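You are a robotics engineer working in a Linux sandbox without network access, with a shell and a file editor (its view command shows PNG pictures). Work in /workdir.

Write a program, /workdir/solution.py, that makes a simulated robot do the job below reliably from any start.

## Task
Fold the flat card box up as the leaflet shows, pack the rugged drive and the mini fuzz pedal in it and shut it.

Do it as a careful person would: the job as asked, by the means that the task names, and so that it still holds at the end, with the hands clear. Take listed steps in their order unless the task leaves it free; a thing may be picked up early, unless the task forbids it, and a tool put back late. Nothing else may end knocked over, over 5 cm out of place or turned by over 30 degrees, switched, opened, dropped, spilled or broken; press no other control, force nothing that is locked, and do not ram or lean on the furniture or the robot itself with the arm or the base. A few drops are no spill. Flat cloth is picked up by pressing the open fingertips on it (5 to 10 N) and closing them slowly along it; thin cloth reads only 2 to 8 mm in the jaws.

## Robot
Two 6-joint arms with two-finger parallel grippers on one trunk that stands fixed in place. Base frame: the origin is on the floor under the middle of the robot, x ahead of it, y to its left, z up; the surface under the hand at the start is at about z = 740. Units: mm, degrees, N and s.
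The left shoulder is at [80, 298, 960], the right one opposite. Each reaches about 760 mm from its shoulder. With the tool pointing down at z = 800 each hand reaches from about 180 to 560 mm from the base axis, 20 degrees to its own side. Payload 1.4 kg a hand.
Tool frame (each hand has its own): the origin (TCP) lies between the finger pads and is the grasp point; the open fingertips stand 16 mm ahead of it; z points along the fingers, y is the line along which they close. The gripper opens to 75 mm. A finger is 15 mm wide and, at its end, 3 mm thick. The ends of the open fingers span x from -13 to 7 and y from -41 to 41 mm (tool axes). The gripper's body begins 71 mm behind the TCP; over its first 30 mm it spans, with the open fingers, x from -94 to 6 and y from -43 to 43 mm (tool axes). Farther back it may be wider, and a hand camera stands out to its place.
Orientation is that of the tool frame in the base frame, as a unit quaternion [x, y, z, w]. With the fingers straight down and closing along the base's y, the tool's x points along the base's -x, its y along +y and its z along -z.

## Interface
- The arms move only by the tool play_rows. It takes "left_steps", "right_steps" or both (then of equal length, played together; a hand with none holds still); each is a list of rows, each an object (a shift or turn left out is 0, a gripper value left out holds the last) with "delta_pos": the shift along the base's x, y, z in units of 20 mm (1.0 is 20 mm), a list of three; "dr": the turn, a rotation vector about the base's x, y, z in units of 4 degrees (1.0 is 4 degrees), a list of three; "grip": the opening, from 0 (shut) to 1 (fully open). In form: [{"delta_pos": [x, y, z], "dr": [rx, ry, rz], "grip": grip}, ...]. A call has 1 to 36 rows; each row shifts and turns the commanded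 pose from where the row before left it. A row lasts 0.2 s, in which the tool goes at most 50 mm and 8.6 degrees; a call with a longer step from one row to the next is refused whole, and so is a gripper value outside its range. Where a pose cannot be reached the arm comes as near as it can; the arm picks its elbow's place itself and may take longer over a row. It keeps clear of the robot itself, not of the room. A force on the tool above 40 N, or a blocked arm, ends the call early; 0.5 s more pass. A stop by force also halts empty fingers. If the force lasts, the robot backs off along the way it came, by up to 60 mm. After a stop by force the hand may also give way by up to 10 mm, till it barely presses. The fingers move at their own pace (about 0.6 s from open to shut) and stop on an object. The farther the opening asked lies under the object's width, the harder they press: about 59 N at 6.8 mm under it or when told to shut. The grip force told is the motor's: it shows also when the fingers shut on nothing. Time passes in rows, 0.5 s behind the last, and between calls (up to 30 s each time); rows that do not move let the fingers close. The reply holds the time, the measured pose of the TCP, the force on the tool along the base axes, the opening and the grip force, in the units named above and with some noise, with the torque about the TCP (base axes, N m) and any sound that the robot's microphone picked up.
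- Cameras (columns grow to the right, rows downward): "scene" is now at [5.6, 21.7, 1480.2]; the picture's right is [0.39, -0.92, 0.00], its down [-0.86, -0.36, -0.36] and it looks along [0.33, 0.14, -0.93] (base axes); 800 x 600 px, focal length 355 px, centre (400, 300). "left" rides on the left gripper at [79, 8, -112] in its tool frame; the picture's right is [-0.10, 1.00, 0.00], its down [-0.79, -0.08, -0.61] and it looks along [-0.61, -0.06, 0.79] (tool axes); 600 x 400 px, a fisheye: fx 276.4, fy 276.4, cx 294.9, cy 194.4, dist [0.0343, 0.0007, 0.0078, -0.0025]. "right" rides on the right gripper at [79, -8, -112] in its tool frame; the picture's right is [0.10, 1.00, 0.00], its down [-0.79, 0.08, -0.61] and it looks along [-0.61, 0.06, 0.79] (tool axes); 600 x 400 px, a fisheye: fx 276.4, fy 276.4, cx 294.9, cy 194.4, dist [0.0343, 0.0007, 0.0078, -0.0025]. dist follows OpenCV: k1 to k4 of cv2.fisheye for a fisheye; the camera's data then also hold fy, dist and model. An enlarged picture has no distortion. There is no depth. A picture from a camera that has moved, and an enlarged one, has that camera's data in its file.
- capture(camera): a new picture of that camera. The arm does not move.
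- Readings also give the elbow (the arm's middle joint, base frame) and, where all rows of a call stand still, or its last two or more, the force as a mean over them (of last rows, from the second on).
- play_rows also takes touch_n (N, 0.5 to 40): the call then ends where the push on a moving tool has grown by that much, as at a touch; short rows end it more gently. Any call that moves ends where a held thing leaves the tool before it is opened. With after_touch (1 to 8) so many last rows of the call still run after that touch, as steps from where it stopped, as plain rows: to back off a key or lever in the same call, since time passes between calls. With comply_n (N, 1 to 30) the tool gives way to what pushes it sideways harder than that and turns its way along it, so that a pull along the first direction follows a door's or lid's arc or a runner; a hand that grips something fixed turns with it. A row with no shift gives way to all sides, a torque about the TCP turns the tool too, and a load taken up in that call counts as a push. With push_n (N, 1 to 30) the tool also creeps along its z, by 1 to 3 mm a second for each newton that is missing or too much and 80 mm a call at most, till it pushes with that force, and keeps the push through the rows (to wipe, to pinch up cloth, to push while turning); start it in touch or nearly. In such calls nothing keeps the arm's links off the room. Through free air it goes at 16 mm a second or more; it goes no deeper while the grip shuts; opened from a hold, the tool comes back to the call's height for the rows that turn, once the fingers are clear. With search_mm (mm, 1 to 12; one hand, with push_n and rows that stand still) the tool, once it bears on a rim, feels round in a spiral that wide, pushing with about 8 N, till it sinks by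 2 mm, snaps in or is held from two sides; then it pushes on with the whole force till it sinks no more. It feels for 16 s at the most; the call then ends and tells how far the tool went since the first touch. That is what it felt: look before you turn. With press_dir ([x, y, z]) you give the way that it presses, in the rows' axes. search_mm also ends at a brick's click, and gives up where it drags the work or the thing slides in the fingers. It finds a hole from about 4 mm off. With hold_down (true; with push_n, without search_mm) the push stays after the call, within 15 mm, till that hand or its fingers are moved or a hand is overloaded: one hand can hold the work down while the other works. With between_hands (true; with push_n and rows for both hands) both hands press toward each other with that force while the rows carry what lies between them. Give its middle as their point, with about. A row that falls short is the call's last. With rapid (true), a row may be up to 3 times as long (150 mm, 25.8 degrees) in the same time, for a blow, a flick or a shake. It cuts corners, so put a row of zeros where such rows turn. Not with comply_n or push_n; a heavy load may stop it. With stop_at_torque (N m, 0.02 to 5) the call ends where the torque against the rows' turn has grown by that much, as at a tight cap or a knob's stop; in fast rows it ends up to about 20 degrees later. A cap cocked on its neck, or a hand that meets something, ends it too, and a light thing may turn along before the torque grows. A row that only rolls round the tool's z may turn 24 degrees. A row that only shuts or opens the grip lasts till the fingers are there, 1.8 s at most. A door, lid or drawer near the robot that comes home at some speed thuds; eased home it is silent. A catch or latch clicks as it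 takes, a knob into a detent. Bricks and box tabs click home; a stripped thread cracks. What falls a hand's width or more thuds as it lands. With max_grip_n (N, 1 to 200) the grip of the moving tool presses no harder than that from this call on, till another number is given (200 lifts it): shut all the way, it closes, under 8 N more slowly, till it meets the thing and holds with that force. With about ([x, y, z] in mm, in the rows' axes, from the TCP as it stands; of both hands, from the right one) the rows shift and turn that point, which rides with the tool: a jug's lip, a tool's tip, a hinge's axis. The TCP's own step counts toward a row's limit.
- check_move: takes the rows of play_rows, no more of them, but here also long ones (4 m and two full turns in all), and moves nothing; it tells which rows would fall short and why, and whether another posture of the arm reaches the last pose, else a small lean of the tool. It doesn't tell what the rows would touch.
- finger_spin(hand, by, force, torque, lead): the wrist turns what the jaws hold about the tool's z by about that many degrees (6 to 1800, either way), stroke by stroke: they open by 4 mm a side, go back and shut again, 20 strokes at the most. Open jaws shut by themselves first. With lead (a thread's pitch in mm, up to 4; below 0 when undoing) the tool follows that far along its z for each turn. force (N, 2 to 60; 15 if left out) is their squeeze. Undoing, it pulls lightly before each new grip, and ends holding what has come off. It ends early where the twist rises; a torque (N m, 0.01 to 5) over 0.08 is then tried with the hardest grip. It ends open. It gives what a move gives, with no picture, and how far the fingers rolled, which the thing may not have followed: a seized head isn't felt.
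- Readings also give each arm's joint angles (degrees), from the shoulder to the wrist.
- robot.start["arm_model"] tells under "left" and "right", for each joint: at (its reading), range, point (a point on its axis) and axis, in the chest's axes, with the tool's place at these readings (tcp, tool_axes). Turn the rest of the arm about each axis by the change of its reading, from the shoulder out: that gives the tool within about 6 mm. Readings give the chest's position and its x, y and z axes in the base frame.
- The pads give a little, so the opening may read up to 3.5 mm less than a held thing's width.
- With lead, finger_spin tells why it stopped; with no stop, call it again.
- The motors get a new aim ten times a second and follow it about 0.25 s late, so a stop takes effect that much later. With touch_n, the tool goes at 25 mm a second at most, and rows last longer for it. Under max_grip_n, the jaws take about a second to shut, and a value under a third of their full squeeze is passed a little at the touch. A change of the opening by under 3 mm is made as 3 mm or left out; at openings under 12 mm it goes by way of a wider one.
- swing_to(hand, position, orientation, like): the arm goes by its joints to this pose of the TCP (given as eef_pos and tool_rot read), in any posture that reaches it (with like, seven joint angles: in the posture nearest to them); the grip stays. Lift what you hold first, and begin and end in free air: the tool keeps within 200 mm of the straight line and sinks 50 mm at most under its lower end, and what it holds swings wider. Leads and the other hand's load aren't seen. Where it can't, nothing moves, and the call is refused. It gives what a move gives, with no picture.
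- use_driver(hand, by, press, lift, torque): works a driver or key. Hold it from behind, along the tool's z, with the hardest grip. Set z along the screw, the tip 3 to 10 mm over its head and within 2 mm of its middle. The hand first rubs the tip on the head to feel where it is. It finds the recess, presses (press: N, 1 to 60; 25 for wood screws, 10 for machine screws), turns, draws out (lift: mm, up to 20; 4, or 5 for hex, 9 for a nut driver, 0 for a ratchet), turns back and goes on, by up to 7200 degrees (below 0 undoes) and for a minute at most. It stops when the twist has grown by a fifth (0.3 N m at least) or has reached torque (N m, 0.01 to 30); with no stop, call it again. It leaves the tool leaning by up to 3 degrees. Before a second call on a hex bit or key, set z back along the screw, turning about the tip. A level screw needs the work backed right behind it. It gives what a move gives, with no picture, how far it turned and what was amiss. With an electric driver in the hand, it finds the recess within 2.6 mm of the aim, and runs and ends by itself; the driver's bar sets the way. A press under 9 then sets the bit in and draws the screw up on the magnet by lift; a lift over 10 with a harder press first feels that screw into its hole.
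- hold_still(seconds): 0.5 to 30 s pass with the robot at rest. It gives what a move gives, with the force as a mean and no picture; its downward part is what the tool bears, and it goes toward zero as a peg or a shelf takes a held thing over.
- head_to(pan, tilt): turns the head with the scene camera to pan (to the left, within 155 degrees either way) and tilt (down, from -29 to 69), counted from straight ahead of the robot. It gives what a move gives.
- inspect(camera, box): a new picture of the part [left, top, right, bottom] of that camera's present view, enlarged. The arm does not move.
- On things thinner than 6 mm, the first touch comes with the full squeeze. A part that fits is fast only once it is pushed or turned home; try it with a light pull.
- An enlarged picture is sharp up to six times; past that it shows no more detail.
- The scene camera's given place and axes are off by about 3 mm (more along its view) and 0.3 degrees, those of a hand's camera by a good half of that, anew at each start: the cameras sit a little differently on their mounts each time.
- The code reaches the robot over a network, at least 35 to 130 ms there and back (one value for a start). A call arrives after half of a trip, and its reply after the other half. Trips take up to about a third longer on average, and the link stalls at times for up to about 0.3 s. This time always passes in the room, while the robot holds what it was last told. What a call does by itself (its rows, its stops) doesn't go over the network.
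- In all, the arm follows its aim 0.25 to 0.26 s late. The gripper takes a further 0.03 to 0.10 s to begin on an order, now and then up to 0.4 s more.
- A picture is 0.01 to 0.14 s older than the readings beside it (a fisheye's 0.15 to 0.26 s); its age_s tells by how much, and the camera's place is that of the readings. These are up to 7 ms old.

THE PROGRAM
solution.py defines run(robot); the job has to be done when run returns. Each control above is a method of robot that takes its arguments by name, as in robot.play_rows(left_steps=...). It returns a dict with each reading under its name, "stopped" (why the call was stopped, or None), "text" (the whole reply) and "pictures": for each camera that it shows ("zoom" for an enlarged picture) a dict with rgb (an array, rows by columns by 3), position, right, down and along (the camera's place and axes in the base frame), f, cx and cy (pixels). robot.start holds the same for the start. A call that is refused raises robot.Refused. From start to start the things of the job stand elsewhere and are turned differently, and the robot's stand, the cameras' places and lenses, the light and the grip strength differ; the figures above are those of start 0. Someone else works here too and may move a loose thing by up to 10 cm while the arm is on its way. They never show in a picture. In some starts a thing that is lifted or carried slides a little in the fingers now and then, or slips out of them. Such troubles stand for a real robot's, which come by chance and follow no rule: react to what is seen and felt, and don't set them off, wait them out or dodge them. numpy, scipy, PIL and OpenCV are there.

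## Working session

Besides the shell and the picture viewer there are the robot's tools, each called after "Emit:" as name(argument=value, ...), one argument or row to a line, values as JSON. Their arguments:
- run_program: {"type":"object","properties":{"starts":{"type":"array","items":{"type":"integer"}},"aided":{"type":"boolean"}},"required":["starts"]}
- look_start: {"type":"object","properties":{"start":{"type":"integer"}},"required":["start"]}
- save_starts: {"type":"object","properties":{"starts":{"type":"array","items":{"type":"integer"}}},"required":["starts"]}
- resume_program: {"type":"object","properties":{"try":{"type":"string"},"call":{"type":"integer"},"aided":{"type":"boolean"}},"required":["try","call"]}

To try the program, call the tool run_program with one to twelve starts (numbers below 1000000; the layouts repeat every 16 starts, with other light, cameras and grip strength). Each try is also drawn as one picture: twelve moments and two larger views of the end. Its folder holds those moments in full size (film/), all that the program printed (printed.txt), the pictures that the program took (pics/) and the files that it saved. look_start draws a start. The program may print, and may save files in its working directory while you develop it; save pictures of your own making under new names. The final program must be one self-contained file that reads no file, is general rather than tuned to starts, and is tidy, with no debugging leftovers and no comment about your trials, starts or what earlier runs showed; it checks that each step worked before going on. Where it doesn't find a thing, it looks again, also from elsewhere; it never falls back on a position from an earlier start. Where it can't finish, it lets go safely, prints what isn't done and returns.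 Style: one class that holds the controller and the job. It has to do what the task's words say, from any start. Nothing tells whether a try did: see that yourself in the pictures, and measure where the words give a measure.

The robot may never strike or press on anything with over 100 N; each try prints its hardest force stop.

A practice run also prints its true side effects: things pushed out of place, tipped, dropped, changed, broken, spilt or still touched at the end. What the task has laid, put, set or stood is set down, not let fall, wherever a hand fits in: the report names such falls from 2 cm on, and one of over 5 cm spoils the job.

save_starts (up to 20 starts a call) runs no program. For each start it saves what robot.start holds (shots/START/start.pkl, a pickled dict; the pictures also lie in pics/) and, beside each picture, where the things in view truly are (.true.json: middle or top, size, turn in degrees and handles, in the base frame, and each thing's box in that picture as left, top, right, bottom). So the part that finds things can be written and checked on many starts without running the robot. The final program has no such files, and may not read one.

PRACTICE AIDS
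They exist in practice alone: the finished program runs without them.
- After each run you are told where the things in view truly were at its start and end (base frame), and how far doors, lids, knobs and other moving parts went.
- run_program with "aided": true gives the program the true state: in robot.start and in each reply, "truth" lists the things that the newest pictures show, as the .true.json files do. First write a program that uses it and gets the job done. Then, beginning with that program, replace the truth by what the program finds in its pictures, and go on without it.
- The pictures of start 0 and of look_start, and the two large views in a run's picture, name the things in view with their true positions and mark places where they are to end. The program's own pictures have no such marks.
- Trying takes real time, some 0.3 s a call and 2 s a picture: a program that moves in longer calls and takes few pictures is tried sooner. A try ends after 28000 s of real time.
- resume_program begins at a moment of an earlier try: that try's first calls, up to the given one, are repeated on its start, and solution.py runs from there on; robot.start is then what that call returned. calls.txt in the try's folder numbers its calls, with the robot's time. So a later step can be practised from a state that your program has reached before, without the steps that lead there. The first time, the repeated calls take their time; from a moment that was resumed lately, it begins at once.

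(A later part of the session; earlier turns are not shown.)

```bash
cd /workdir && cat dev/a_math.py dev/b_card.py dev/c_ctrl.py
```

```text
import re
from itertools import product

import cv2
import numpy as np
from scipy.ndimage import gaussian_filter1d, map_coordinates
from scipy.optimize import least_squares
from scipy.spatial.transform import Rotation

TABLE = 740.0
CARD = 3.0
HANDS = ('left', 'right')
SIGN = {'left': 1, 'right': -1}
OTHER = {'left': 'right', 'right': 'left'}
UP = np.array([0.0, 0.0, 1.0])
DOWN = np.diag([-1.0, 1.0, -1.0])
MIRROR = np.diag([1.0, -1.0, 1.0])
PARKED = {hand: np.array([250.0, s * 380, 960]) for hand, s in SIGN.items()}

# The grid on which pictures are laid out as a map of the table.
CELL = 3.0
MAP = np.stack(np.meshgrid(np.arange(90, 850, CELL), np.arange(-480, 560, CELL), TABLE, indexing='ij'), -1)[:, :, 0]

# The arm: six joints in degrees, the right arm being the mirror image of the left one.
JOINT_LOW = np.array([-148.0, -88, 19, -88, 2, -118])
JOINT_HIGH = np.array([173.0, 118, 175, 88, 178, 118])
STIFFNESS = np.array([80.0, 80, 80, 10, 10, 10])
BACKLASH = np.array([0.18, 0.07, 0.0, 0.14, 0.15, 0.14])
WRIST_TO_TCP = np.array([44.0, 0.0, 166.3])
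TCP_TO_TIP = np.array([-3.0, 0.0, 16.0])
FLEX = np.array([0.3, 0.3, 0.15])
HAND_HULL = np.array([[89, 0, -145, 29], [-55, 0, -205, 48], [0, 50, -97, 18], [0, -50, -97, 18], [-82, 0, -105, 45],
                      [4, 0, 0, 23], [-3, 0, -56, 34], [0, 35, -99, 18],
                      [4, 0, 0, 23], [-3, 0, -56, 34], [0, -35, -99, 18]])
BODY_CORNER = np.array([146.0, 859.0])


def turn(vector):
    """Rotation matrix of a rotation vector in degrees."""
    return cv2.Rodrigues(np.radians(np.asarray(vector, float)))[0]


def turn_of(matrix):
    return Rotation.from_matrix(matrix).as_rotvec(degrees=True)


def rx(angle):
    return turn([angle, 0, 0])


def ry(angle):
    return turn([0, angle, 0])


def rz(angle):
    return turn([0, 0, angle])


def cosd(angle):
    return np.cos(np.radians(angle))


def sind(angle):
    return np.sin(np.radians(angle))


def atand(y, x):
    return np.degrees(np.arctan2(y, x))


def wrap(angle, period=360):
    return (angle + period / 2) % period - period / 2


def links(hand, q):
    """Shoulder, elbow, the two wrist points and the TCP, and the tool's axes."""
    axes = rz(-q[0])
    points = [np.array([60.0, 300.0, 960.0]) + axes @ [20, 0, 0]]
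    for angle, link in ((q[1], [0, 0, 264]), (q[2] - 90, [245, 0, 60]), (q[3] - 90, [0, 0, -74])):
        axes = axes @ ry(angle)
        points.append(points[-1] + axes @ link)
    axes = axes @ rx(q[4] - 90) @ rz(q[5]) @ DOWN
    points = np.array(points + [points[-1] + axes @ WRIST_TO_TCP])
    if hand == 'right':
        return points @ MIRROR, MIRROR @ axes @ MIRROR
    return points, axes


def forward(hand, q):
    points, axes = links(hand, q)
    return points[-1], axes


def inverse(hand, tcp, axes):
    """Joint angles for a TCP pose; NaN where the arm is too short."""
    if hand == 'right':
        tcp, axes = MIRROR @ tcp, MIRROR @ axes @ MIRROR
    wrist = tcp - axes @ WRIST_TO_TCP - [60, 300, 960]
    swing = -atand(wrist[1], wrist[0])
    m = rz(swing) @ axes @ DOWN
    pitch, roll, spin = atand(m[0, 2], m[2, 2]), atand(-m[1, 2], np.hypot(m[1, 0], m[1, 1])), atand(m[1, 0], m[1, 1])
    x, _, z = rz(swing) @ wrist - [20, 0, 0] + ry(pitch) @ [0, 0, 74]
    reach, upper, fore = np.hypot(x, z), 264.0, np.hypot(245, 60)
    if not 30 < reach < upper + fore:
        return np.full(6, np.nan)
    lift = atand(x, z) - np.degrees(np.arccos((upper**2 + reach**2 - fore**2) / (2 * upper * reach)))
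    bend = 180 + atand(60, 245) - np.degrees(np.arccos((upper**2 + fore**2 - reach**2) / (2 * upper * fore)))
    return np.array([swing, lift, bend, pitch - lift - bend + 180, roll + 90, spin])


def jacobian(hand, q):
    """Millimetres of the fingertip for each degree of a joint."""
    def tip(angles):
        tcp, axes = forward(hand, angles)
        return tcp + axes @ TCP_TO_TIP
    here = tip(q)
    return np.array([(tip(q + step) - here) / 0.01 for step in 0.01 * np.eye(6)]).T


def friction(q):
    """Degrees by which the joints trail their commands; the shoulder's grows with the weight that it bears."""
    points, axes = links('left', np.r_[0, q[1:]])
    x = points[:, 0] - points[0, 0]
    load = 9.81e-3 * (1.47 * x[1] / 2 + 0.98 * (x[1] + x[2]) / 2 + 0.87 * x[3] + 0.7 * (x[3] + 75 * axes[0, 2]))
    return np.array([0.41, 0.5 + 0.125 * abs(load), 1.1, 1.3, 1.0, 0.85])


def body_gap(tip, axes, gap=0):
    """Distance between a hand and the robot's trunk."""
    hull = tip + HAND_HULL[:, :3] @ axes.T + np.outer([0] * 5 + [1] * 3 + [-1] * 3, gap / 2 * axes[:, 1])
    return (np.linalg.norm(np.maximum(hull[:, ::2] - BODY_CORNER, 0), axis=1) - HAND_HULL[:, 3]).min()


def project(camera, points):
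    """Pixel indices of points in the base frame."""
    x, y, z = np.moveaxis((np.asarray(points, float) - camera['position']) @ camera['axes'], -1, 0)
    if camera.get('model') == 'fisheye':
        radius = np.hypot(x, y) + 1e-9
        angle = np.minimum(np.arctan2(radius, z), 1.6)
        scale = angle * np.polyval(np.r_[camera['dist'][::-1], 1], angle**2) / radius
    else:
        scale = 1 / np.maximum(z, 1.0)
    return np.stack([camera['cx'] - 0.5 + camera['f'] * x * scale,
                     camera['cy'] - 0.5 + camera.get('fy', camera['f']) * y * scale], -1)


def sample(image, pixels, outside=0.0):
    return map_coordinates(image, [pixels[..., 1], pixels[..., 0]], order=1, cval=outside)

def on_map(points):
    """Where points of the base frame lie in a map of the table, as column and row."""
    return (np.asarray(points)[..., 1::-1] - MAP[0, 0, 1::-1]) / CELL


def covered(polygons, margin=0):
    """The map of what lies within margin mm of these convex polygons."""
    mask = np.ones(MAP.shape[:2], np.uint8)
    for corners in polygons:
        cv2.fillConvexPoly(mask, cv2.convexHull(np.int32(np.rint(on_map(corners)))), 0)
    return distances(mask) <= margin


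def distances(free):
    return CELL * cv2.distanceTransform(np.uint8(free), cv2.DIST_L2, 5)



# The blank, in the box's frame: x from the floor's middle toward the lid, y to the left, z up.
def both_sides(half):
    return half + [(x, -y) for x, y in half[::-1]]


def blank_panels():
    """name: (parent, point on the crease, axis of the crease, outline)."""
    panels = {
        'floor': (None, None, None, both_sides([(66.6, 91.4), (-66.6, 91.4)])),
        'front': ('floor', (-66.6, 0), (0, 1), both_sides([(-66.6, 93.4), (-110.5, 93.4)])),
        'top': ('front', (-109.8, 0), (0, 1), both_sides([(-110.5, 89.5), (-116.4, 89.5)])),
        'inner': ('top', (-116.4, 0), (0, 1), both_sides([(-116.4, 89.3), (-157.7, 86.4)])),
        'back': ('floor', (66.6, 0), (0, -1), both_sides([(110.5, 92), (66.6, 92)])),
        'lid': ('back', (109.6, 0), (0, -1), both_sides([(233.6, 88), (110.5, 88)])),
        'flap': ('lid', (232.6, 0), (0, -1), both_sides([(268.6, 72), (233.6, 83)])),
    }
    for hand, s in SIGN.items():
        def own(outline):
            return [(x, s * y) for x, y in outline[::s]]
        panels[hand + ' tab'] = ('inner', (-157.7, 0), (0, 1), own(
            [(-157.7, 68), (-160.7, 66), (-160.7, 35), (-157.7, 33)]))
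        panels[hand + ' side'] = ('floor', (0, s * 91.4), (s, 0), own(
            [(64, 91.4), (64, 135), (-64, 135), (-64, 91.4)]))
        panels[hand + ' front ear'] = (hand + ' side', (-63.1, 0), (0, 1), own(
            [(-64, 95), (-64, 133.4), (-99.5, 133.4), (-119.3, 123), (-119.3, 95)]))
        panels[hand + ' back ear'] = (hand + ' side', (63.1, 0), (0, -1), own(
            [(115, 95), (115, 123), (94.5, 133.4), (64, 133.4), (64, 95)]))
        panels[hand + ' wing'] = ('lid', (0, s * 87.1), (s, 0), own(
            [(227.5, 87.1), (214, 122.6), (156, 122.6), (145, 118), (134, 112), (124.5, 104), (118.5, 95),
             (116.5, 87.1)]))
    return panels


PANELS = blank_panels()
LID = ('back', 'lid', 'flap', 'left wing', 'right wing')
FRONT = ('front', 'top', 'inner', 'left tab', 'right tab')
TRAY = ('floor', 'front', 'left side', 'right side')
FLUTE = 7.66
ITEMS = {'drive': (95, 53, 17), 'pedal': (92, 40, 20)}


def folded(name, folds, points=(0, 0, 0)):
    """Where points of a panel, given as on the flat blank, lie with these fold angles; and the panel's axes."""
    points, axes = np.asarray(points, float), np.eye(3)
    while name != 'floor':
        parent, crease, axis, _ = PANELS[name]
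        swing, pivot = turn(folds.get(name, 0) * np.array([*axis, 0])), np.array([*crease, CARD / 2])
        points, axes, name = (points - pivot) @ swing.T + pivot, swing @ axes, parent
    return points, axes


def prism(outline, *heights):
    return np.array([(x, y, z) for x, y in outline for z in heights], float)


def box_solids(folds):
    return {name: folded(name, folds, prism(panel[3], 0, CARD))[0] for name, panel in PANELS.items()}


def item_solids(name):
    length, width, height = ITEMS[name]
    return {name: prism(both_sides([(length / 2, width / 2), (-length / 2, width / 2)]), 2, height)}


def placed(pose, points):
    """From the frame of a thing at pose (x, y, heading) on the table into the base frame."""
    return np.asarray(points) @ rz(pose[2]).T + [pose[0], pose[1], TABLE]


def unplaced(pose, points):
    return (np.asarray(points) - [pose[0], pose[1], TABLE]) @ rz(pose[2])


def cast(points, eye):
    """Where the lines of sight through these points meet the plane z = 0."""
    return eye[:2] + (points[..., :2] - eye[:2]) * eye[2] / (eye[2] - points[..., 2:])


def outward(steps):
    return steps[:, ::-1] * [1, -1] / (np.linalg.norm(steps, axis=1)[:, None] + 1e-9)


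def silhouette(solids, names, eye):
    """Points where the named convex solids stand against open table, and the outline's direction at each."""
    rims = {name: corners[cv2.convexHull(np.float32(cast(corners, eye)), returnPoints=False)[:, 0]]
            for name, corners in solids.items()}
    points, ways = [], []
    for name in names:
        for a, b in zip(rims[name], np.roll(rims[name], -1, 0)):
            length = np.linalg.norm(b - a)
            for run in np.arange(2.5, length - 2, 4):
                ways.append((b - a) / length)
                points.append(a + run * ways[-1])
    points, ways = np.array(points), np.array(ways)
    flat = cast(points, eye)
    beside = flat + np.array([1, 4, 7])[:, None, None] * outward(cast(points + ways, eye) - flat)
    clear = np.ones(len(points), bool)
    for rim in rims.values():
        rim = cast(rim, eye)
        normals = outward(np.roll(rim, -1, 0) - rim)
        clear &= (beside @ normals.T > (rim * normals).sum(1)).any(2).all(0)
    return points[clear], ways[clear]


def finger_reach(axes, way, depth):
    """How far the shut fingers stand out from their tip along a direction, within depth of the tip."""
    return max((axes @ [x, y, -up]) @ way for up in (0, depth)
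               for x in (6.2 + 0.07 * up, -6.2 - 0.7 * up) for y in (3 + 0.3 * up, -3 - 0.3 * up))


def lean(tilt, toward, spin=0):
    """Tool axes: spun about the vertical, then tilted so that the fingers point toward that heading."""
    return rz(toward) @ ry(-tilt) @ rz(spin - toward) @ DOWN

BENCH = np.array([386.0, 72, 0])
ELBOW_ROOM = prism(both_sides([(125, 150), (45, 195), (0, 195), (-45, 195), (-125, 150)]), 0)
# Postures from which a hand sights the blank: place over the bench, then tilt, roll and spin of the tool.
VIEWS = ((0, 70, 130, 20, 0, 0), (20, 70, 80, 25, -25, 80), (40, 20, 70, 40, 0, 0), (0, 0, 80, 30, 15, -80),
         (-20, 90, 60, 10, -20, 30), (40, 60, 70, 20, 20, -30), (-50, 40, 70, 10, -15, -40), (60, 60, 70, 30, 10, 60))



class BoxPacker:
    def __init__(self, robot):
        self.robot = robot
        self.now = robot.start
        self.clicks = 0
        self.aim = {hand: self.read_pose(hand) for hand in HANDS}
        self.opening = {hand: 75.0 for hand in HANDS}
        self.push = {hand: np.zeros(3) for hand in HANDS}
        self.planned, self.commanded, self.sent = {}, {}, {}
        self.way = {hand: np.zeros(6) for hand in HANDS}
        self.drag = {hand: np.ones(6) for hand in HANDS}
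        self.doubt = {hand: np.diag([0.3] * 3 + [0.01] * 3 + [0.1**2] * 6) for hand in HANDS}
        self.eased = {hand: True for hand in HANDS}
        self.errors = {hand: np.zeros(15) for hand in HANDS}
        self.sightings = {hand: [] for hand in HANDS}
        self.scene_shift = np.zeros(3)
        self.overview = self.box = self.bench = self.room = self.edge = None
        self.items = {}
        self.step = 'finding the things'
        self.folds = {name: 0.0 for name in PANELS if name != 'floor'}

    # ---- readings

    def call(self, name, **arguments):
        reply = getattr(self.robot, name)(**arguments)
        if 'left_eef_pos' in reply:
            self.now = reply
        self.clicks += reply['text'].count('click')
        return reply

    def read_pose(self, hand):
        return np.array(self.now[hand + '_eef_pos']), Rotation.from_quat(self.now[hand + '_tool_rot']).as_matrix()

    def joints(self, hand):
        told = np.delete(self.now[hand + '_joint angles'], 2)
        fine = inverse(hand, *self.read_pose(hand))
        return fine if np.all(abs(fine - told) < 1) else told

    def true_tcp(self, hand, q, way, errors):
        tcp, axes = forward(hand, q + errors[:6] - BACKLASH * way)
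        return tcp + errors[6:9], axes

    def tip(self, hand):
        """Where the point between the fingertips truly is, and the tool's axes."""
        tcp, axes = self.true_tcp(hand, self.joints(hand), self.way[hand], self.errors[hand])
        return tcp + axes @ TCP_TO_TIP, axes

    def joints_for(self, hand, tip, axes):
        errors = self.errors[hand]
        return inverse(hand, tip - axes @ TCP_TO_TIP - errors[6:9], axes) - errors[:6]

    def reaches(self, hand, tip, axes, margin=3):
        q = self.joints_for(hand, tip, axes)
        return bool(np.all(q > JOINT_LOW + margin) and np.all(q < JOINT_HIGH - margin) and q[2] > 22 + 2 * margin
                    and body_gap(tip, axes) > 2 * margin)

    def bearing(self, hand, at):
        return atand(at[1] - SIGN[hand] * 300, at[0] - 60)

    def leaning(self, hand, points, least=0):
        """The tool leaning along the arm just enough to reach all these points."""
        bearing = self.bearing(hand, np.mean(points, 0))
        for tilt in range(least, 51, 5):
            axes = lean(tilt, bearing, bearing)
            if all(self.reaches(hand, point, axes, 7) for point in points):
                return axes
        return None

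    # ---- motion

    def lead(self, hand, q, way, push):
        """How far each joint's command must lie ahead of it to overcome its friction and to give the push."""
        ahead = friction(q) * self.drag[hand] * way
        if push.any():
            ahead += np.degrees(np.degrees(jacobian(hand, q).T @ push) / 1000 / STIFFNESS)
        return ahead

    def learn(self, hand, wanted, way):
        """Kalman update of the commanded pose and the joints' friction from where a free move ended."""
        q = self.joints(hand)
        tcp, axes = forward(hand, q)
        ahead = [forward(hand, q + step) for step in 0.01 * np.eye(6)]
        rates = np.array([np.r_[at - tcp, turn_of(turned @ axes.T)] for at, turned in ahead]).T / 0.01
        slid = abs(way) == 1
        model = np.c_[np.linalg.inv(rates), -np.diag(friction(q) * way)][slid]
        noise = np.diag(np.array([0.12, 0.2, 0.25, 0.3, 0.2, 0.2])[slid]**2)
        gain = self.doubt[hand] @ model.T @ np.linalg.inv(model @ self.doubt[hand] @ model.T + noise)
        change = gain @ np.clip(q - wanted, -2.5, 2.5)[slid]
        self.doubt[hand] -= gain @ model @ self.doubt[hand]
        self.aim[hand] = self.aim[hand][0] + change[:3], turn(change[3:6]) @ self.aim[hand][1]
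        self.drag[hand] += change[6:]

    def move(self, speed=40, spin=25, free=False, by_joints=False, options=None, **paths):
        """Take the hands through their waypoints together; speed and spin are in mm and degrees a second.

        A waypoint holds any of: at (fingertip), axes, gap (opening, mm) and push (force, N)."""
        paths = {hand: path if isinstance(path, list) else [path] for hand, path in paths.items()}
        state, track = {}, {hand: [] for hand in paths}
        for hand in paths:
            at, axes = self.planned[hand][:2] if self.push[hand].any() else self.tip(hand)
            state[hand] = dict(at=at, axes=axes, gap=self.opening[hand], push=self.push[hand])
        for k in range(max(map(len, paths.values()))):
            goals = {hand: {**state[hand], **(path[k] if k < len(path) else {})} for hand, path in paths.items()}
            seconds = 0
            for hand, goal in goals.items():
                seconds = max(seconds, np.linalg.norm(goal['at'] - state[hand]['at']) / speed, goal.pop('seconds', 0),
                              np.linalg.norm(turn_of(goal['axes'] @ state[hand]['axes'].T)) / spin,
                              abs(goal['gap'] - state[hand]['gap']) / 100,
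                              np.linalg.norm(goal['push'] - state[hand]['push']) / 25)
            count = max(1, int(np.ceil(seconds / 0.2 - 0.2)))
            for hand, goal in goals.items():
                old = state[hand]
                swing = turn_of(goal['axes'] @ old['axes'].T)
                ends = [self.joints_for(hand, end['at'], end['axes']) for end in (old, goal)]
                for part in np.arange(1, count + 1) / count:
                    at, gap, push = (old[key] + part * (goal[key] - old[key]) for key in ('at', 'gap', 'push'))
                    q = (ends[0] + part * (ends[1] - ends[0]) if by_joints
                         else self.joints_for(hand, at, turn(part * swing) @ old['axes']))
                    if not (np.all(q > JOINT_LOW - 2) and np.all(q < JOINT_HIGH + 2)):
                        raise RuntimeError(f'the {hand} hand does not reach {np.round(at)} {q}')
                    track[hand].append((q, gap, push))
            state = goals
        for steps in track.values():
            steps += steps[-1:] * (2 if speed > 80 else 1 if free else 0)
        try:
            self.play(track, free, options or {})
        except RuntimeError:
            self.push = {hand: np.zeros(3) for hand in HANDS}
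            raise
        for hand, goal in state.items():
            self.planned[hand] = goal['at'], goal['axes'], track[hand][-1][0]

    def play(self, track, free, options):
        """Send joint tracks as rows, each joint led by its friction. An idle arm is eased into its friction."""
        commands, ends = {}, {}
        count = max(map(len, track.values()))
        for hand in HANDS:
            q = self.joints(hand)
            if hand in track:
                slack, way = self.way[hand], np.zeros(6)
                last = q - BACKLASH * slack
                if self.push[hand].any():
                    last, way = self.planned[hand][2], slack * (not self.eased[hand])
                commands[hand] = []
                for q, gap, push in track[hand]:
                    way, slack = (np.clip(old + (q - last) / 0.08, -1, 1) for old in (way, slack))
                    last, motor = q, q + BACKLASH * slack
                    commands[hand].append((motor + self.lead(hand, q, way, push), gap))
                ends[hand] = motor, way
                self.way[hand], self.push[hand], self.eased[hand] = slack, push, False
            elif not self.eased[hand]:
                commands[hand] = [(q + self.lead(hand, q, np.zeros(6), self.push[hand]), self.opening[hand])] * count
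                self.eased[hand] = True
        self.commanded.update({hand: commands[hand][-1] for hand in commands})
        if self.send(commands, options) and free:
            for hand in ends:
                self.learn(hand, *ends[hand])

    def rows_for(self, commands):
        """The rows that take the commanded poses through these joint angles, and which command each row serves."""
        rows, served = {hand: [] for hand in commands}, []
        for k, together in enumerate(zip(*commands.values())):
            steps = {}
            for hand, (q, gap) in zip(commands, together):
                tcp, axes = forward(hand, np.clip(q, JOINT_LOW + 0.5, JOINT_HIGH - 0.5))
                while body_gap(tcp + axes @ TCP_TO_TIP, axes, max(gap, self.opening[hand])) < 5:
                    tcp[0] += 1
                steps[hand] = tcp - self.aim[hand][0], turn_of(axes @ self.aim[hand][1].T), gap
                self.aim[hand] = tcp, axes
            parts = 1 + int(max(max(np.linalg.norm(shift) / 49, np.linalg.norm(swing) / 8.5)
                                for shift, swing, _ in steps.values()))
            for hand, (shift, swing, gap) in steps.items():
                row = dict(delta_pos=(shift / parts / 20).tolist(), dr=(swing / parts / 4).tolist())
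                if gap != self.sent.get(hand):
                    row['grip'] = float(np.clip(gap / 75, 0, 1))
                    self.opening[hand] = self.sent[hand] = gap
                rows[hand] += [row] * parts
            served += [k] * parts
        return rows, served

    def send(self, commands, options):
        """Play joint commands; tells whether all went as commanded."""
        rows, served = self.rows_for(commands)
        whole = True
        for first in range(0, len(served), 36):
            reply = self.call('play_rows', **{hand + '_steps': rows[hand][first:first + 36] for hand in rows}, **options)
            if reply['stopped']:
                for hand in HANDS:
                    self.aim[hand], self.eased[hand] = self.read_pose(hand), False
                    self.doubt[hand] += np.diag([30.0] * 3 + [1.0] * 3 + [0] * 6)
                self.sent = {}
                if 'left the tool' not in reply['stopped']:
                    raise RuntimeError(reply['stopped'])
                # Card that gives way in the jaws also counts as a lost thing; callers check their grip themselves.
                row = re.search(r'row (\d+)', reply['stopped'])
                done = served[min(first + (int(row[1]) if row else 36), len(served)) - 1]
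                self.send({hand: commands.get(hand, [self.commanded[hand]] * (served[-1] + 1))[done:] for hand in HANDS},
                          options)
                return False
            for hand in rows:
                self.doubt[hand] += np.diag([0.15] * 3 + [0.001] * 3 + [0] * 6)
                if hand + ' hand out of reach' in reply['text']:
                    self.anchor(hand)
                    whole = False
        return whole

    def anchor(self, hand):
        """After rows that fell short the commanded pose is unknown: command the present one outright."""
        tcp, axes = self.aim[hand] = self.read_pose(hand)
        self.eased[hand] = False
        try:
            self.call('swing_to', hand=hand, position=tcp.tolist(), like=list(self.now[hand + '_joint angles']),
                      orientation=Rotation.from_matrix(axes).as_quat().tolist())
        except self.robot.Refused:
            self.doubt[hand] += np.diag([100.0] * 3 + [9.0] * 3 + [0] * 6)

    def go(self, hand, at, axes, gap=None, speed=60, spin=30, by_joints=False, within=None, push=None):
        """Move through free air; with within, correct until the fingertip is that near."""
        point = dict(at=np.asarray(at, float), axes=axes, gap=self.opening[hand] if gap is None else gap,
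                     push=np.zeros(3))
        self.move(speed, spin, True, by_joints, **{hand: dict(point)})
        for _ in range(3 if within else 0):
            if np.linalg.norm(self.tip(hand)[0] - at) < within:
                break
            self.move(speed, spin, True, **{hand: dict(point, seconds=0.4)})

    def follow(self, hand, points, within=3.5, most=6, speed=20):
        """Go through waypoints against a load, pushing up to most N harder where the fingertip stays behind."""
        extra = 0
        for point in points:
            way = point.pop('way', point['push'])
            way = way / np.linalg.norm(way)
            for _ in range(4):
                self.move(speed, **{hand: dict(point, push=point['push'] + extra * way)})
                lack = (point['at'] + FLEX * self.push[hand] - self.tip(hand)[0]) @ way
                extra = np.clip(extra + np.clip(0.2 * lack, -1.5, 1.5), 0.5 - point['push'] @ way, most)
                if lack < within:
                    break

    def travel(self, **spots):
        self.move(150, 40, True, True, **spots)

    def rise(self, hand, height=85):
        """Take the push off and go straight up, drawing in as far as the arm's reach needs."""
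        at, axes = self.tip(hand)
        above = np.r_[at[:2], max(at[2], TABLE + height)]
        for _ in range(20):
            if not self.joints_for(hand, above, axes)[2] > 24:
                above -= rz(self.bearing(hand, at)) @ [5, 0, 0]
        self.move(80, 25, **{hand: [dict(at=at, axes=axes, push=0 * UP), dict(at=above)]})

    def width(self, hand):
        return self.now[hand + '_gripper_width']

    def park(self, *hands):
        self.move(200, 40, True, True, **{hand: dict(at=PARKED[hand], axes=DOWN) for hand in hands})

    def withdraw(self, height=110):
        """Let go, rise clear and take both hands out of the head's view."""
        busy = [hand for hand in HANDS if np.linalg.norm(self.tip(hand)[0] - PARKED[hand]) > 60]
        for hand in sorted(busy, key=lambda name: -self.push[name][2]):
            if self.width(hand) > 1 and self.now[hand + '_finger_force'] > 5:
                self.move(**{hand: [dict(gap=min(self.width(hand) + 35, 75)), dict(seconds=0.4)]})
            self.rise(hand, height)
            self.park(hand)

    # ---- the box's frame

    def on_box(self, x, y, z=0.0):
        return placed(self.box, [x, y, z])

    def in_box(self, point):
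        return unplaced(self.box, point)

    def spot(self, at, axes, gap=0, finger=0, push=(0, 0, 0), **more):
        """A waypoint from the box's frame; finger +1 or -1 puts that one of the open fingers at the point."""
        axes = rz(self.box[2]) @ axes
        return dict(at=self.on_box(*at) - finger * gap / 2 * axes[:, 1], axes=axes, gap=gap,
                    push=rz(self.box[2]) @ push, **more)
```

```bash
cd /workdir && cat dev/e_run.py dev/z_dev.py dev/mk.py dev/e2.py dev/dry.py dev/ed.py dev/logs.sh dev/show.sh
```

```text
    # ---- the job

    def attempt(self, what, act, check, tries=3):
        """Repeat a step until a look with the hands clear shows it done."""
        self.step = what
        for _ in range(tries):
            try:
                act()
            except RuntimeError as trouble:
                print(f'{what}: {trouble}')
            self.withdraw()
            if check():
                return
        raise RuntimeError('it did not work')

    def survey(self):
        self.park(*HANDS)
        self.find_blank()
        for name in ITEMS:
            self.find_item(name)
        self.map_table()
        self.choose_bench()
        for hand in HANDS:
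            self.calibrate(hand, VIEWS[:4])

    def make_room(self):
        def clear_of(name):
            self.find_box(PANELS)
            self.find_item(name)
            return not self.in_the_way(name)

        def on_bench():
            self.box = self.search(self.look(), 'card', box_solids({}), PANELS, self.bench, 300, 90)
            self.find_box(PANELS)
            return bool(np.all(abs(self.box - self.bench) < [7, 8, 3]))
        for name in sorted(ITEMS, key=lambda item: self.items[item][0]):
            if self.in_the_way(name):
                self.attempt(f'moving the {name} aside', lambda: self.set_aside(name), lambda: clear_of(name), 6)
        self.attempt('sliding the blank within reach', self.drag_blank, on_bench, 4)
        for hand in HANDS:
            self.calibrate(hand, VIEWS[2:])

    def see_sides(self):
        camera = self.find_box(LID + FRONT)
        for part, hand in product((' side', ' front ear', ' back ear'), HANDS):
            self.folds[hand + part] = self.fluted_angle(camera, hand + part) or 0

    def raise_side(self, hand):
        def act():
            if self.folds[hand + ' side'] > 62:
                self.nudge_side(hand)
                return
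            if self.folds[hand + ' side'] < 15:
                lifted = self.pry(hand, (0, SIGN[hand] * 135), -90 * SIGN[hand], 0, 18)
                self.withdraw()
                self.find_box(LID + FRONT)
                if not lifted:
                    return
            self.fold_side(hand)

        def check():
            self.see_sides()
            return self.folds[hand + ' side'] > 80
        self.attempt(f'folding the {hand} side up', act, check, 4)

    def turn_ears_in(self, hand):
        ears = ((1, hand + ' back ear'), (-1, hand + ' front ear'))[::SIGN[hand]]

        def act():
            self.hold_floor(OTHER[hand], -8, -22 * SIGN[hand], 33, 15)
            for end, name in ears:
                if self.folds[name] < 70:
                    self.fold_ear(hand, end)

        def check():
            self.see_sides()
            return all(self.folds[name] >= 70 for _, name in ears)
        self.attempt(f'turning the {hand} ears in', act, check)

    def build_front(self):
        def act():
            if self.on_box(-157.7, 10)[0] > self.edge - 25:
                lifted = self.pry('left', (-157.7, 10), 0, -90, 34, 13)
                self.withdraw()
                self.find_box(LID)
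                if not lifted:
                    return
            self.raise_front()

        def raised():
            self.folds.update(self.outlined_angles(self.find_box(LID), FRONT, front=range(0, 91, 5), top=range(0, 81, 8)))
            return self.folds['front'] > 30

        def locked():
            self.folds.update(front=89, top=85, inner=95)
            self.see_sides()
            return self.clicks > 0
        self.attempt('folding the front wall up', act, raised)
        self.attempt('locking the front wall', self.lock_front, locked)

    def see_lid(self):
        camera = self.find_box(TRAY, (50, 0, 50), 380)
        self.folds.update(self.outlined_angles(camera, LID, back=range(0, 91, 5), lid=range(0, 96, 5)))
        for hand in HANDS:
            self.folds[hand + ' wing'] = self.fluted_angle(camera, hand + ' wing') or 0
        return camera

    def build_sides(self):
        for hand in HANDS:
            self.raise_side(hand)

    def build_ears(self):
        for hand in HANDS[::-1]:
            self.turn_ears_in(hand)
        for hand in HANDS:
            if self.folds[hand + ' side'] <= 80:
                self.raise_side(hand)

    def build_lid(self):
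        self.attempt('bending the back wall', self.bend_back, self.see_lid)
        self.folds.update({'flap': 52, 'left wing': 100, 'right wing': 100, 'back': 46, 'lid': 5})
        self.attempt('folding the wings and the flap in', self.fold_lid_parts, self.see_lid)
        self.attempt('creasing the flap', self.crease_flap, self.see_lid)

    def fill(self):
        for name in ITEMS:
            def packed():
                self.see_lid()
                self.find_item(name)
                return self.is_packed(name)
            self.find_item(name)
            self.attempt(f'packing the {name}', lambda: self.pack(name), packed, 5)

    def close(self):
        self.attempt('shutting the lid', self.shut_lid, self.see_lid)

    def stages(self):
        return (self.survey, self.make_room, self.build_sides, self.build_ears, self.build_front, self.build_lid,
                self.fill, self.close)

STRICT=False; WATCH={}
import sys, pickle, base64, traceback, zlib
np.set_printoptions(precision=1, suppress=True, linewidth=220)
SHORT={'left side':'ls','right side':'rs','left front ear':'lf','right front ear':'rf','left back ear':'lb','right back ear':'rb','front wall':'F','wall top':'T','inner wall':'I','back wall':'B','lid':'L','lid flap':'fl','left lid wing':'lw','right lid wing':'rw'}
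def hull(h,q,g=0):
    L,A=links(h,q); M=MIRROR if h=='right' else np.eye(3); f=M@rz(-q[0])@ry(q[1]+q[2]+q[3]-180)@[40,0,0]; t=L[4]+A@TCP_TO_TIP
    S=[(L[2],40),(L[3],40),(L[2]+f,45),(L[3]+f,45),((L[2]+L[3])/2+f,45),(.25*L[1]+.75*L[2],35)]+[(t+A@p,r) for p,r in (([-41,0,-145],36),([-65,0,-102],45),([-18,0,-102],45),([-25,g/2,-60],28),([-5,g/2,-25],14),([82,SIGN[h]*8,-128],28),([-25,-g/2,-60],28),([-5,-g/2,-25],14))]
    return np.array([p for p,r in S]),np.array([r for p,r in S])
def clearance(ql,qr,gl=0,gr=0):
    (a,ra),(b,rb)=hull('left',ql,gl),hull('right',qr,gr); g=np.linalg.norm(a[:,None]-b,axis=2)-ra[:,None]-rb
    return round(g.min()),*map(int,np.unravel_index(g.argmin(),g.shape))
class Dev(BoxPacker):
    def clear(self,track):
        n=max(map(len,track.values())); out=[]
        for lead in (0,1):
            def row(h,k):
                q,g,p=track[h][k] if h in track else (self.joints(h),self.opening[h],self.push[h])
                w=np.clip((q-(track[h][k-1][0] if k else self.joints(h)))/.08,-1,1) if h in track else np.zeros(6)
                return q+lead*self.lead(h,q,w,p),g
            out.append(min(clearance(l[0],r[0],l[1],r[1]) for l,r in ((row('left',k),row('right',k)) for k in range(n))))
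        return out
    def play(self,track,*a):
        c=self.clear(track)
        if c[0][0]<12 or c[1][0]<0: self.note('CLEAR',c)
        return super().play(track,*a)
    def __init__(self, robot):
        super().__init__(robot)
        self.n=0; self.truth={t['name']:t for t in robot.start.get('truth') or []}; self.states={}; self.shots=[]
        self.out=open('log.txt','w'); self.seen={}; self.done=[]
        if STATE:
            self.__dict__.update(pickle.loads(zlib.decompress(base64.b64decode(STATE))))
            if self.room is not None: self.room=np.float32(self.room)
    def note(self,*a):
        print(self.n,*[round(x,1) if isinstance(x,float) else x for x in a],file=self.out,flush=True)
    def dump(self,full=False):
        d={k:v for k,v in self.__dict__.items() if k not in('robot','now','out','states','shots')}
        if d['room'] is not None: d['room']=np.uint8(np.clip(d['room'],0,80)) if full else None
        if d['overview']: d['overview']={k:v for k,v in d['overview'].items() if np.ndim(v)<2 or k=='axes'}
        return pickle.dumps(d)
    def mark(self,name):
        self.states[name]=(self.n,self.dump(True)); pickle.dump(self.states,open('states.pkl','wb')); self.note('=== MARK',name,'t',self.now['t'])
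    def call(self,name,**kw):
        r=super().call(name,**kw); self.n+=1
        if r['stopped']: self.note('STOPPED',r['stopped'])
        extra=[l for l in r['text'].split('\n') if not l.startswith(('t:','left_','right_','left joints','right joints','chest','head pan','taken','stops so far','stopped in')) and 'times; it has' not in l]
        if extra: self.note('TEXT',extra)
        if STRICT and (r['stopped'] and 'left the tool' not in r['stopped'] or 'leant' in r['text'] or 'out of reach' in r['text']): raise RuntimeError('stop')
        if r.get('pictures'):
            self.seen={t['name']:t for t in r.get('truth') or []}; self.truth.update(self.seen)
            for k,c in r['pictures'].items():
                self.shots.append(dict(n=self.n,cam=k,truth=self.seen,now={a:b for a,b in self.now.items() if a not in('pictures','truth','text')},state=self.dump()))
            pickle.dump(self.shots,open('shots.pkl','wb'))
        return r
    def move(self,*a,**kw):
        super().move(*a,**kw); r=self.now
        if VERBOSE:
            for h in HANDS:
                if h in kw:
                    w=[x for x in (kw[h] if isinstance(kw[h],list) else [kw[h]]) if 'at' in x]
                    p=self.tip(h)[0]; B=rz(self.box[2]) if self.box is not None else np.eye(3)
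                    self.note('  mv',sys._getframe(1).f_code.co_name,h[0],self.in_box(p) if self.box is not None else p,'err',(p-w[-1]['at'])@B if w else '','F',np.array(r[h+'_ft_force'])@B,'w',r[h+'_gripper_width'])
        if sys._getframe(1).f_code.co_name in WATCH: self.snap('',*WATCH[sys._getframe(1).f_code.co_name])
    def attempt(self,what,act,check,*a):
        def act2():
            self.k=getattr(self,'k',0)+1; self.mark(f'a{self.k}'); self.note('TRY',what)
            try: act()
            except RuntimeError as e: self.note('TROUBLE',[(f.name,f.lineno) for f in traceback.extract_tb(e.__traceback__)][1:],repr(e)); self.snap('trouble'); raise
        def check2():
            ok=check(); self.note('CHECK',what,ok if not isinstance(ok,dict) else 'pic',self.versus()); return ok
        return super().attempt(what,act2,check2,*a)
    def versus(self):
        N={'front wall':'front','wall top':'top','inner wall':'inner','back wall':'back','lid flap':'flap','left lid wing':'left wing','right lid wing':'right wing'}
        out=[]
        for k,v in SHORT.items():
            t=self.truth.get('flat card box '+k); e=self.folds[N.get(k,k)]
            if t and (abs(t['now'])>2 or e): out.append(f"{v}={t['now']:.0f}/{e:.0f}")
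        b=self.truth.get('flat card box')
        if b and self.box is not None: out.append(f"box {self.box} err {self.box-[*b['centre'][:2],b['yaw']+90]} t{b['tilt']}")
        return ' '.join(out)
    def job(self,until=None):
        for stage in self.stages():
            n=stage.__name__
            if n in self.done: continue
            self.mark(n)
            if n==until: return
            stage(); self.done.append(n)
    def tell(self,full=False):
        b=self.seen.get('flat card box'); now={SHORT[k[14:]]:round(t['now']) for k,t in sorted(self.seen.items()) if k[14:] in SHORT}
        if b: now['box']=f"{[int(x) for x in b['centre']]},{b['yaw']+90:.0f},t{b['tilt']}"
        old=self.__dict__.setdefault('told',{}); out=' '.join(f'{k}={v}' for k,v in now.items() if v!=(0 if full else old.get(k,0))); old.update(now); return out
    def fin(self,h,finger=0):
        p,A=self.tip(h); return self.in_box(p+finger*A[:,1]*self.now[h+'_gripper_width']/2),np.array(self.now[h+'_ft_force'])@rz(self.box[2])
    def cheat(self):
        self.look(self.on_box(0,0,20),330); t=self.seen.get('flat card box')
        if t: self.box=np.array([*t['centre'][:2],t['yaw']+90])+self.off
        self.note('CHEAT',self.tell(True))
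    def peek(self,at=(0,0,20),span=330):
        self.look(self.on_box(*at),span); return self.tell()
    def snap(self,label='',at=(0,0,20),span=330,cam=None,box=None):
        if cam and box: self.call('inspect',camera=cam,box=box)
        elif cam: self.call('capture',camera=cam)
        else: self.look(self.on_box(*at),span)
        self.note('SNAP',label,self.tell())

def run(robot):
    d=Dev(robot)
    try: experiment(d)
    except Exception as e: d.note('EXC',[(f.name,f.lineno) for f in traceback.extract_tb(e.__traceback__)][1:],repr(e)); print('EXC')
    d.mark('end')
# mk.py experiment.py [run mark] : builds solution.py; prints the call number to resume from
import sys,pickle,base64,glob,zlib
src=''.join(open(f).read() for f in sorted(glob.glob('/workdir/dev/[a-z]_*.py')))
st=''
if len(sys.argv)>2:
    n,s=pickle.load(open(glob.glob(f'/workdir/runs/{sys.argv[2]}*')[0]+'/states.pkl','rb'))[sys.argv[3]]; st=base64.b64encode(zlib.compress(s)).decode(); print('resume call',n)
open('/workdir/solution.py','w').write(src+f'\nSTATE={st!r}\nVERBOSE=True\n'+open(sys.argv[1]).read())
# offline dry run: perfect tracking, no pictures
import os,numpy as np
if not os.environ.get('NODRY'):
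  os.chdir('/tmp'); G={}; exec(compile(open('/workdir/solution.py').read(),'sol','exec'),G); H=G['HANDS']
  now={h+k:v for h in H for k,v in (('_eef_pos',[300,G['SIGN'][h]*300,1000]),('_tool_rot',[0,1,0,0]),('_gripper_width',2.2),('_finger_force',0),('_ft_force',[0,0,0]),('_wrist_torque',[0,0,0]))}; now.update(t=0,stopped=None,text='')
  class R: start=now
  class Dry(G['Dev']):
    def joints(s,h): return s.planned[h][2] if h in s.planned else np.array([0,10,80,85,90,0.])
    def call(s,*a,**k): return now
    def look(s,*a,**k): pass
    cheat=snap=anchor=see_lid=see_sides=find_box=find_item=check_grip=job=look
    def mark(s,n): s.last=n
    def note(s,*a): pass
    def tell(s,*a): return ''
    def play(s,track,*a):
        import traceback; fr=[f for f in traceback.extract_stack() if f.filename=='sol' and f.name not in('move','travel','follow','go')][-1]; w=(fr.name,fr.lineno)
        c=s.clear(track)
        if (c[0][0]<8 or c[1][0]<-5) and (w,0) not in said: said.add((w,0)); print('DRY clear',c,w)
        for h in track:
            s.push[h],s.opening[h]=track[h][-1][2],track[h][-1][1]
            for q,_,_ in track[h]:
                t,A=s.true_tcp(h,q,0,s.errors[h]); t=t+A@G['TCP_TO_TIP']
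                if not s.reaches(h,t,A,2) and (w,1) not in said: said.add((w,1)); print('DRY reach',h,w,q.round(),t.round())
        return now
  said=set(); G['VERBOSE']=False
  try: G['experiment'](Dry(R))
  except Exception as e:
    import traceback; print('DRY EXC',[(f.name,f.lineno) for f in traceback.extract_tb(e.__traceback__)][1:],repr(e))
WATCH=dict(tuck_flap=((0,0,50),230),back_stop=((0,0,50),260))
def experiment(d):
    d.shut_lid(); d.withdraw(); d.snap('after',(0,0,40),230)
# dry.py : helper for offline reach / clearance questions
import glob,os,numpy as np
os.chdir('/tmp')
src=''.join(open(f).read() for f in sorted(glob.glob('/workdir/dev/[a-z]_*.py')))
STATE='';VERBOSE=False
exec(src)
class R: start={h+k:v for h in HANDS for k,v in (('_eef_pos',[300,SIGN[h]*300,1000]),('_tool_rot',[0,1,0,0]))}
d=BoxPacker(R); d.box=np.array([390,75,0.])
def Q(h,w): return d.joints_for(h,w['at'],w['axes'])
def ok(h,w): return d.reaches(h,w['at'],w['axes'])
def pair(l,r): return ok('left',l),ok('right',r),clearance(Q('left',l),Q('right',r)) if np.isfinite([Q('left',l),Q('right',r)]).all() else None
def sub(f,*pairs):
    p=f'/workdir/dev/{f}.py'; s=open(p).read()
    for a,b in zip(pairs[::2],pairs[1::2]):
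        assert s.count(a)==1,(f,s.count(a),a)
        s=s.replace(a,b)
    open(p,'w').write(s)
def method(f,name,new):
    import re
    p=f'/workdir/dev/{f}.py'; s=open(p).read()
    a=s.index(f'    def {name}(self'); m=re.search(r'\n    (def |# ----)',s[a+5:]); b=a+5+m.start()+1 if m else len(s)
    open(p,'w').write(s[:a]+(new.strip('\n')+'\n'+('\n' if m else '') if new else '')+s[b:])
#!/bin/bash
# logs.sh N : the last N runs' logs without move traces
cd /workdir; for d in $(ls -d runs/* | tail -${1:-1}); do echo "## $d"; grep -Ev " mv |MARK|SNAP|${X:-zzzz}" $d/log.txt | grep -E "${G:-.}" | cut -c1-${W:-230} | tail -${L:-40}; done; date +%H:%M
#!/bin/bash
# show.sh [n pictures] [cols] [scale] [start]: log after the first mark + montage of the last n pictures
cd /workdir; d=$(ls -d runs/*${4:+_start$4} | tail -1); echo $d $(date +%H:%M); grep -Ev " sight |${X:-zzzz}" $d/log.txt | tail -${L:-70}
python3 dev/mont.py ${2:-3} ${3:-0.6} $(ls $d/pics/*.png | tail -${1:-6})
```

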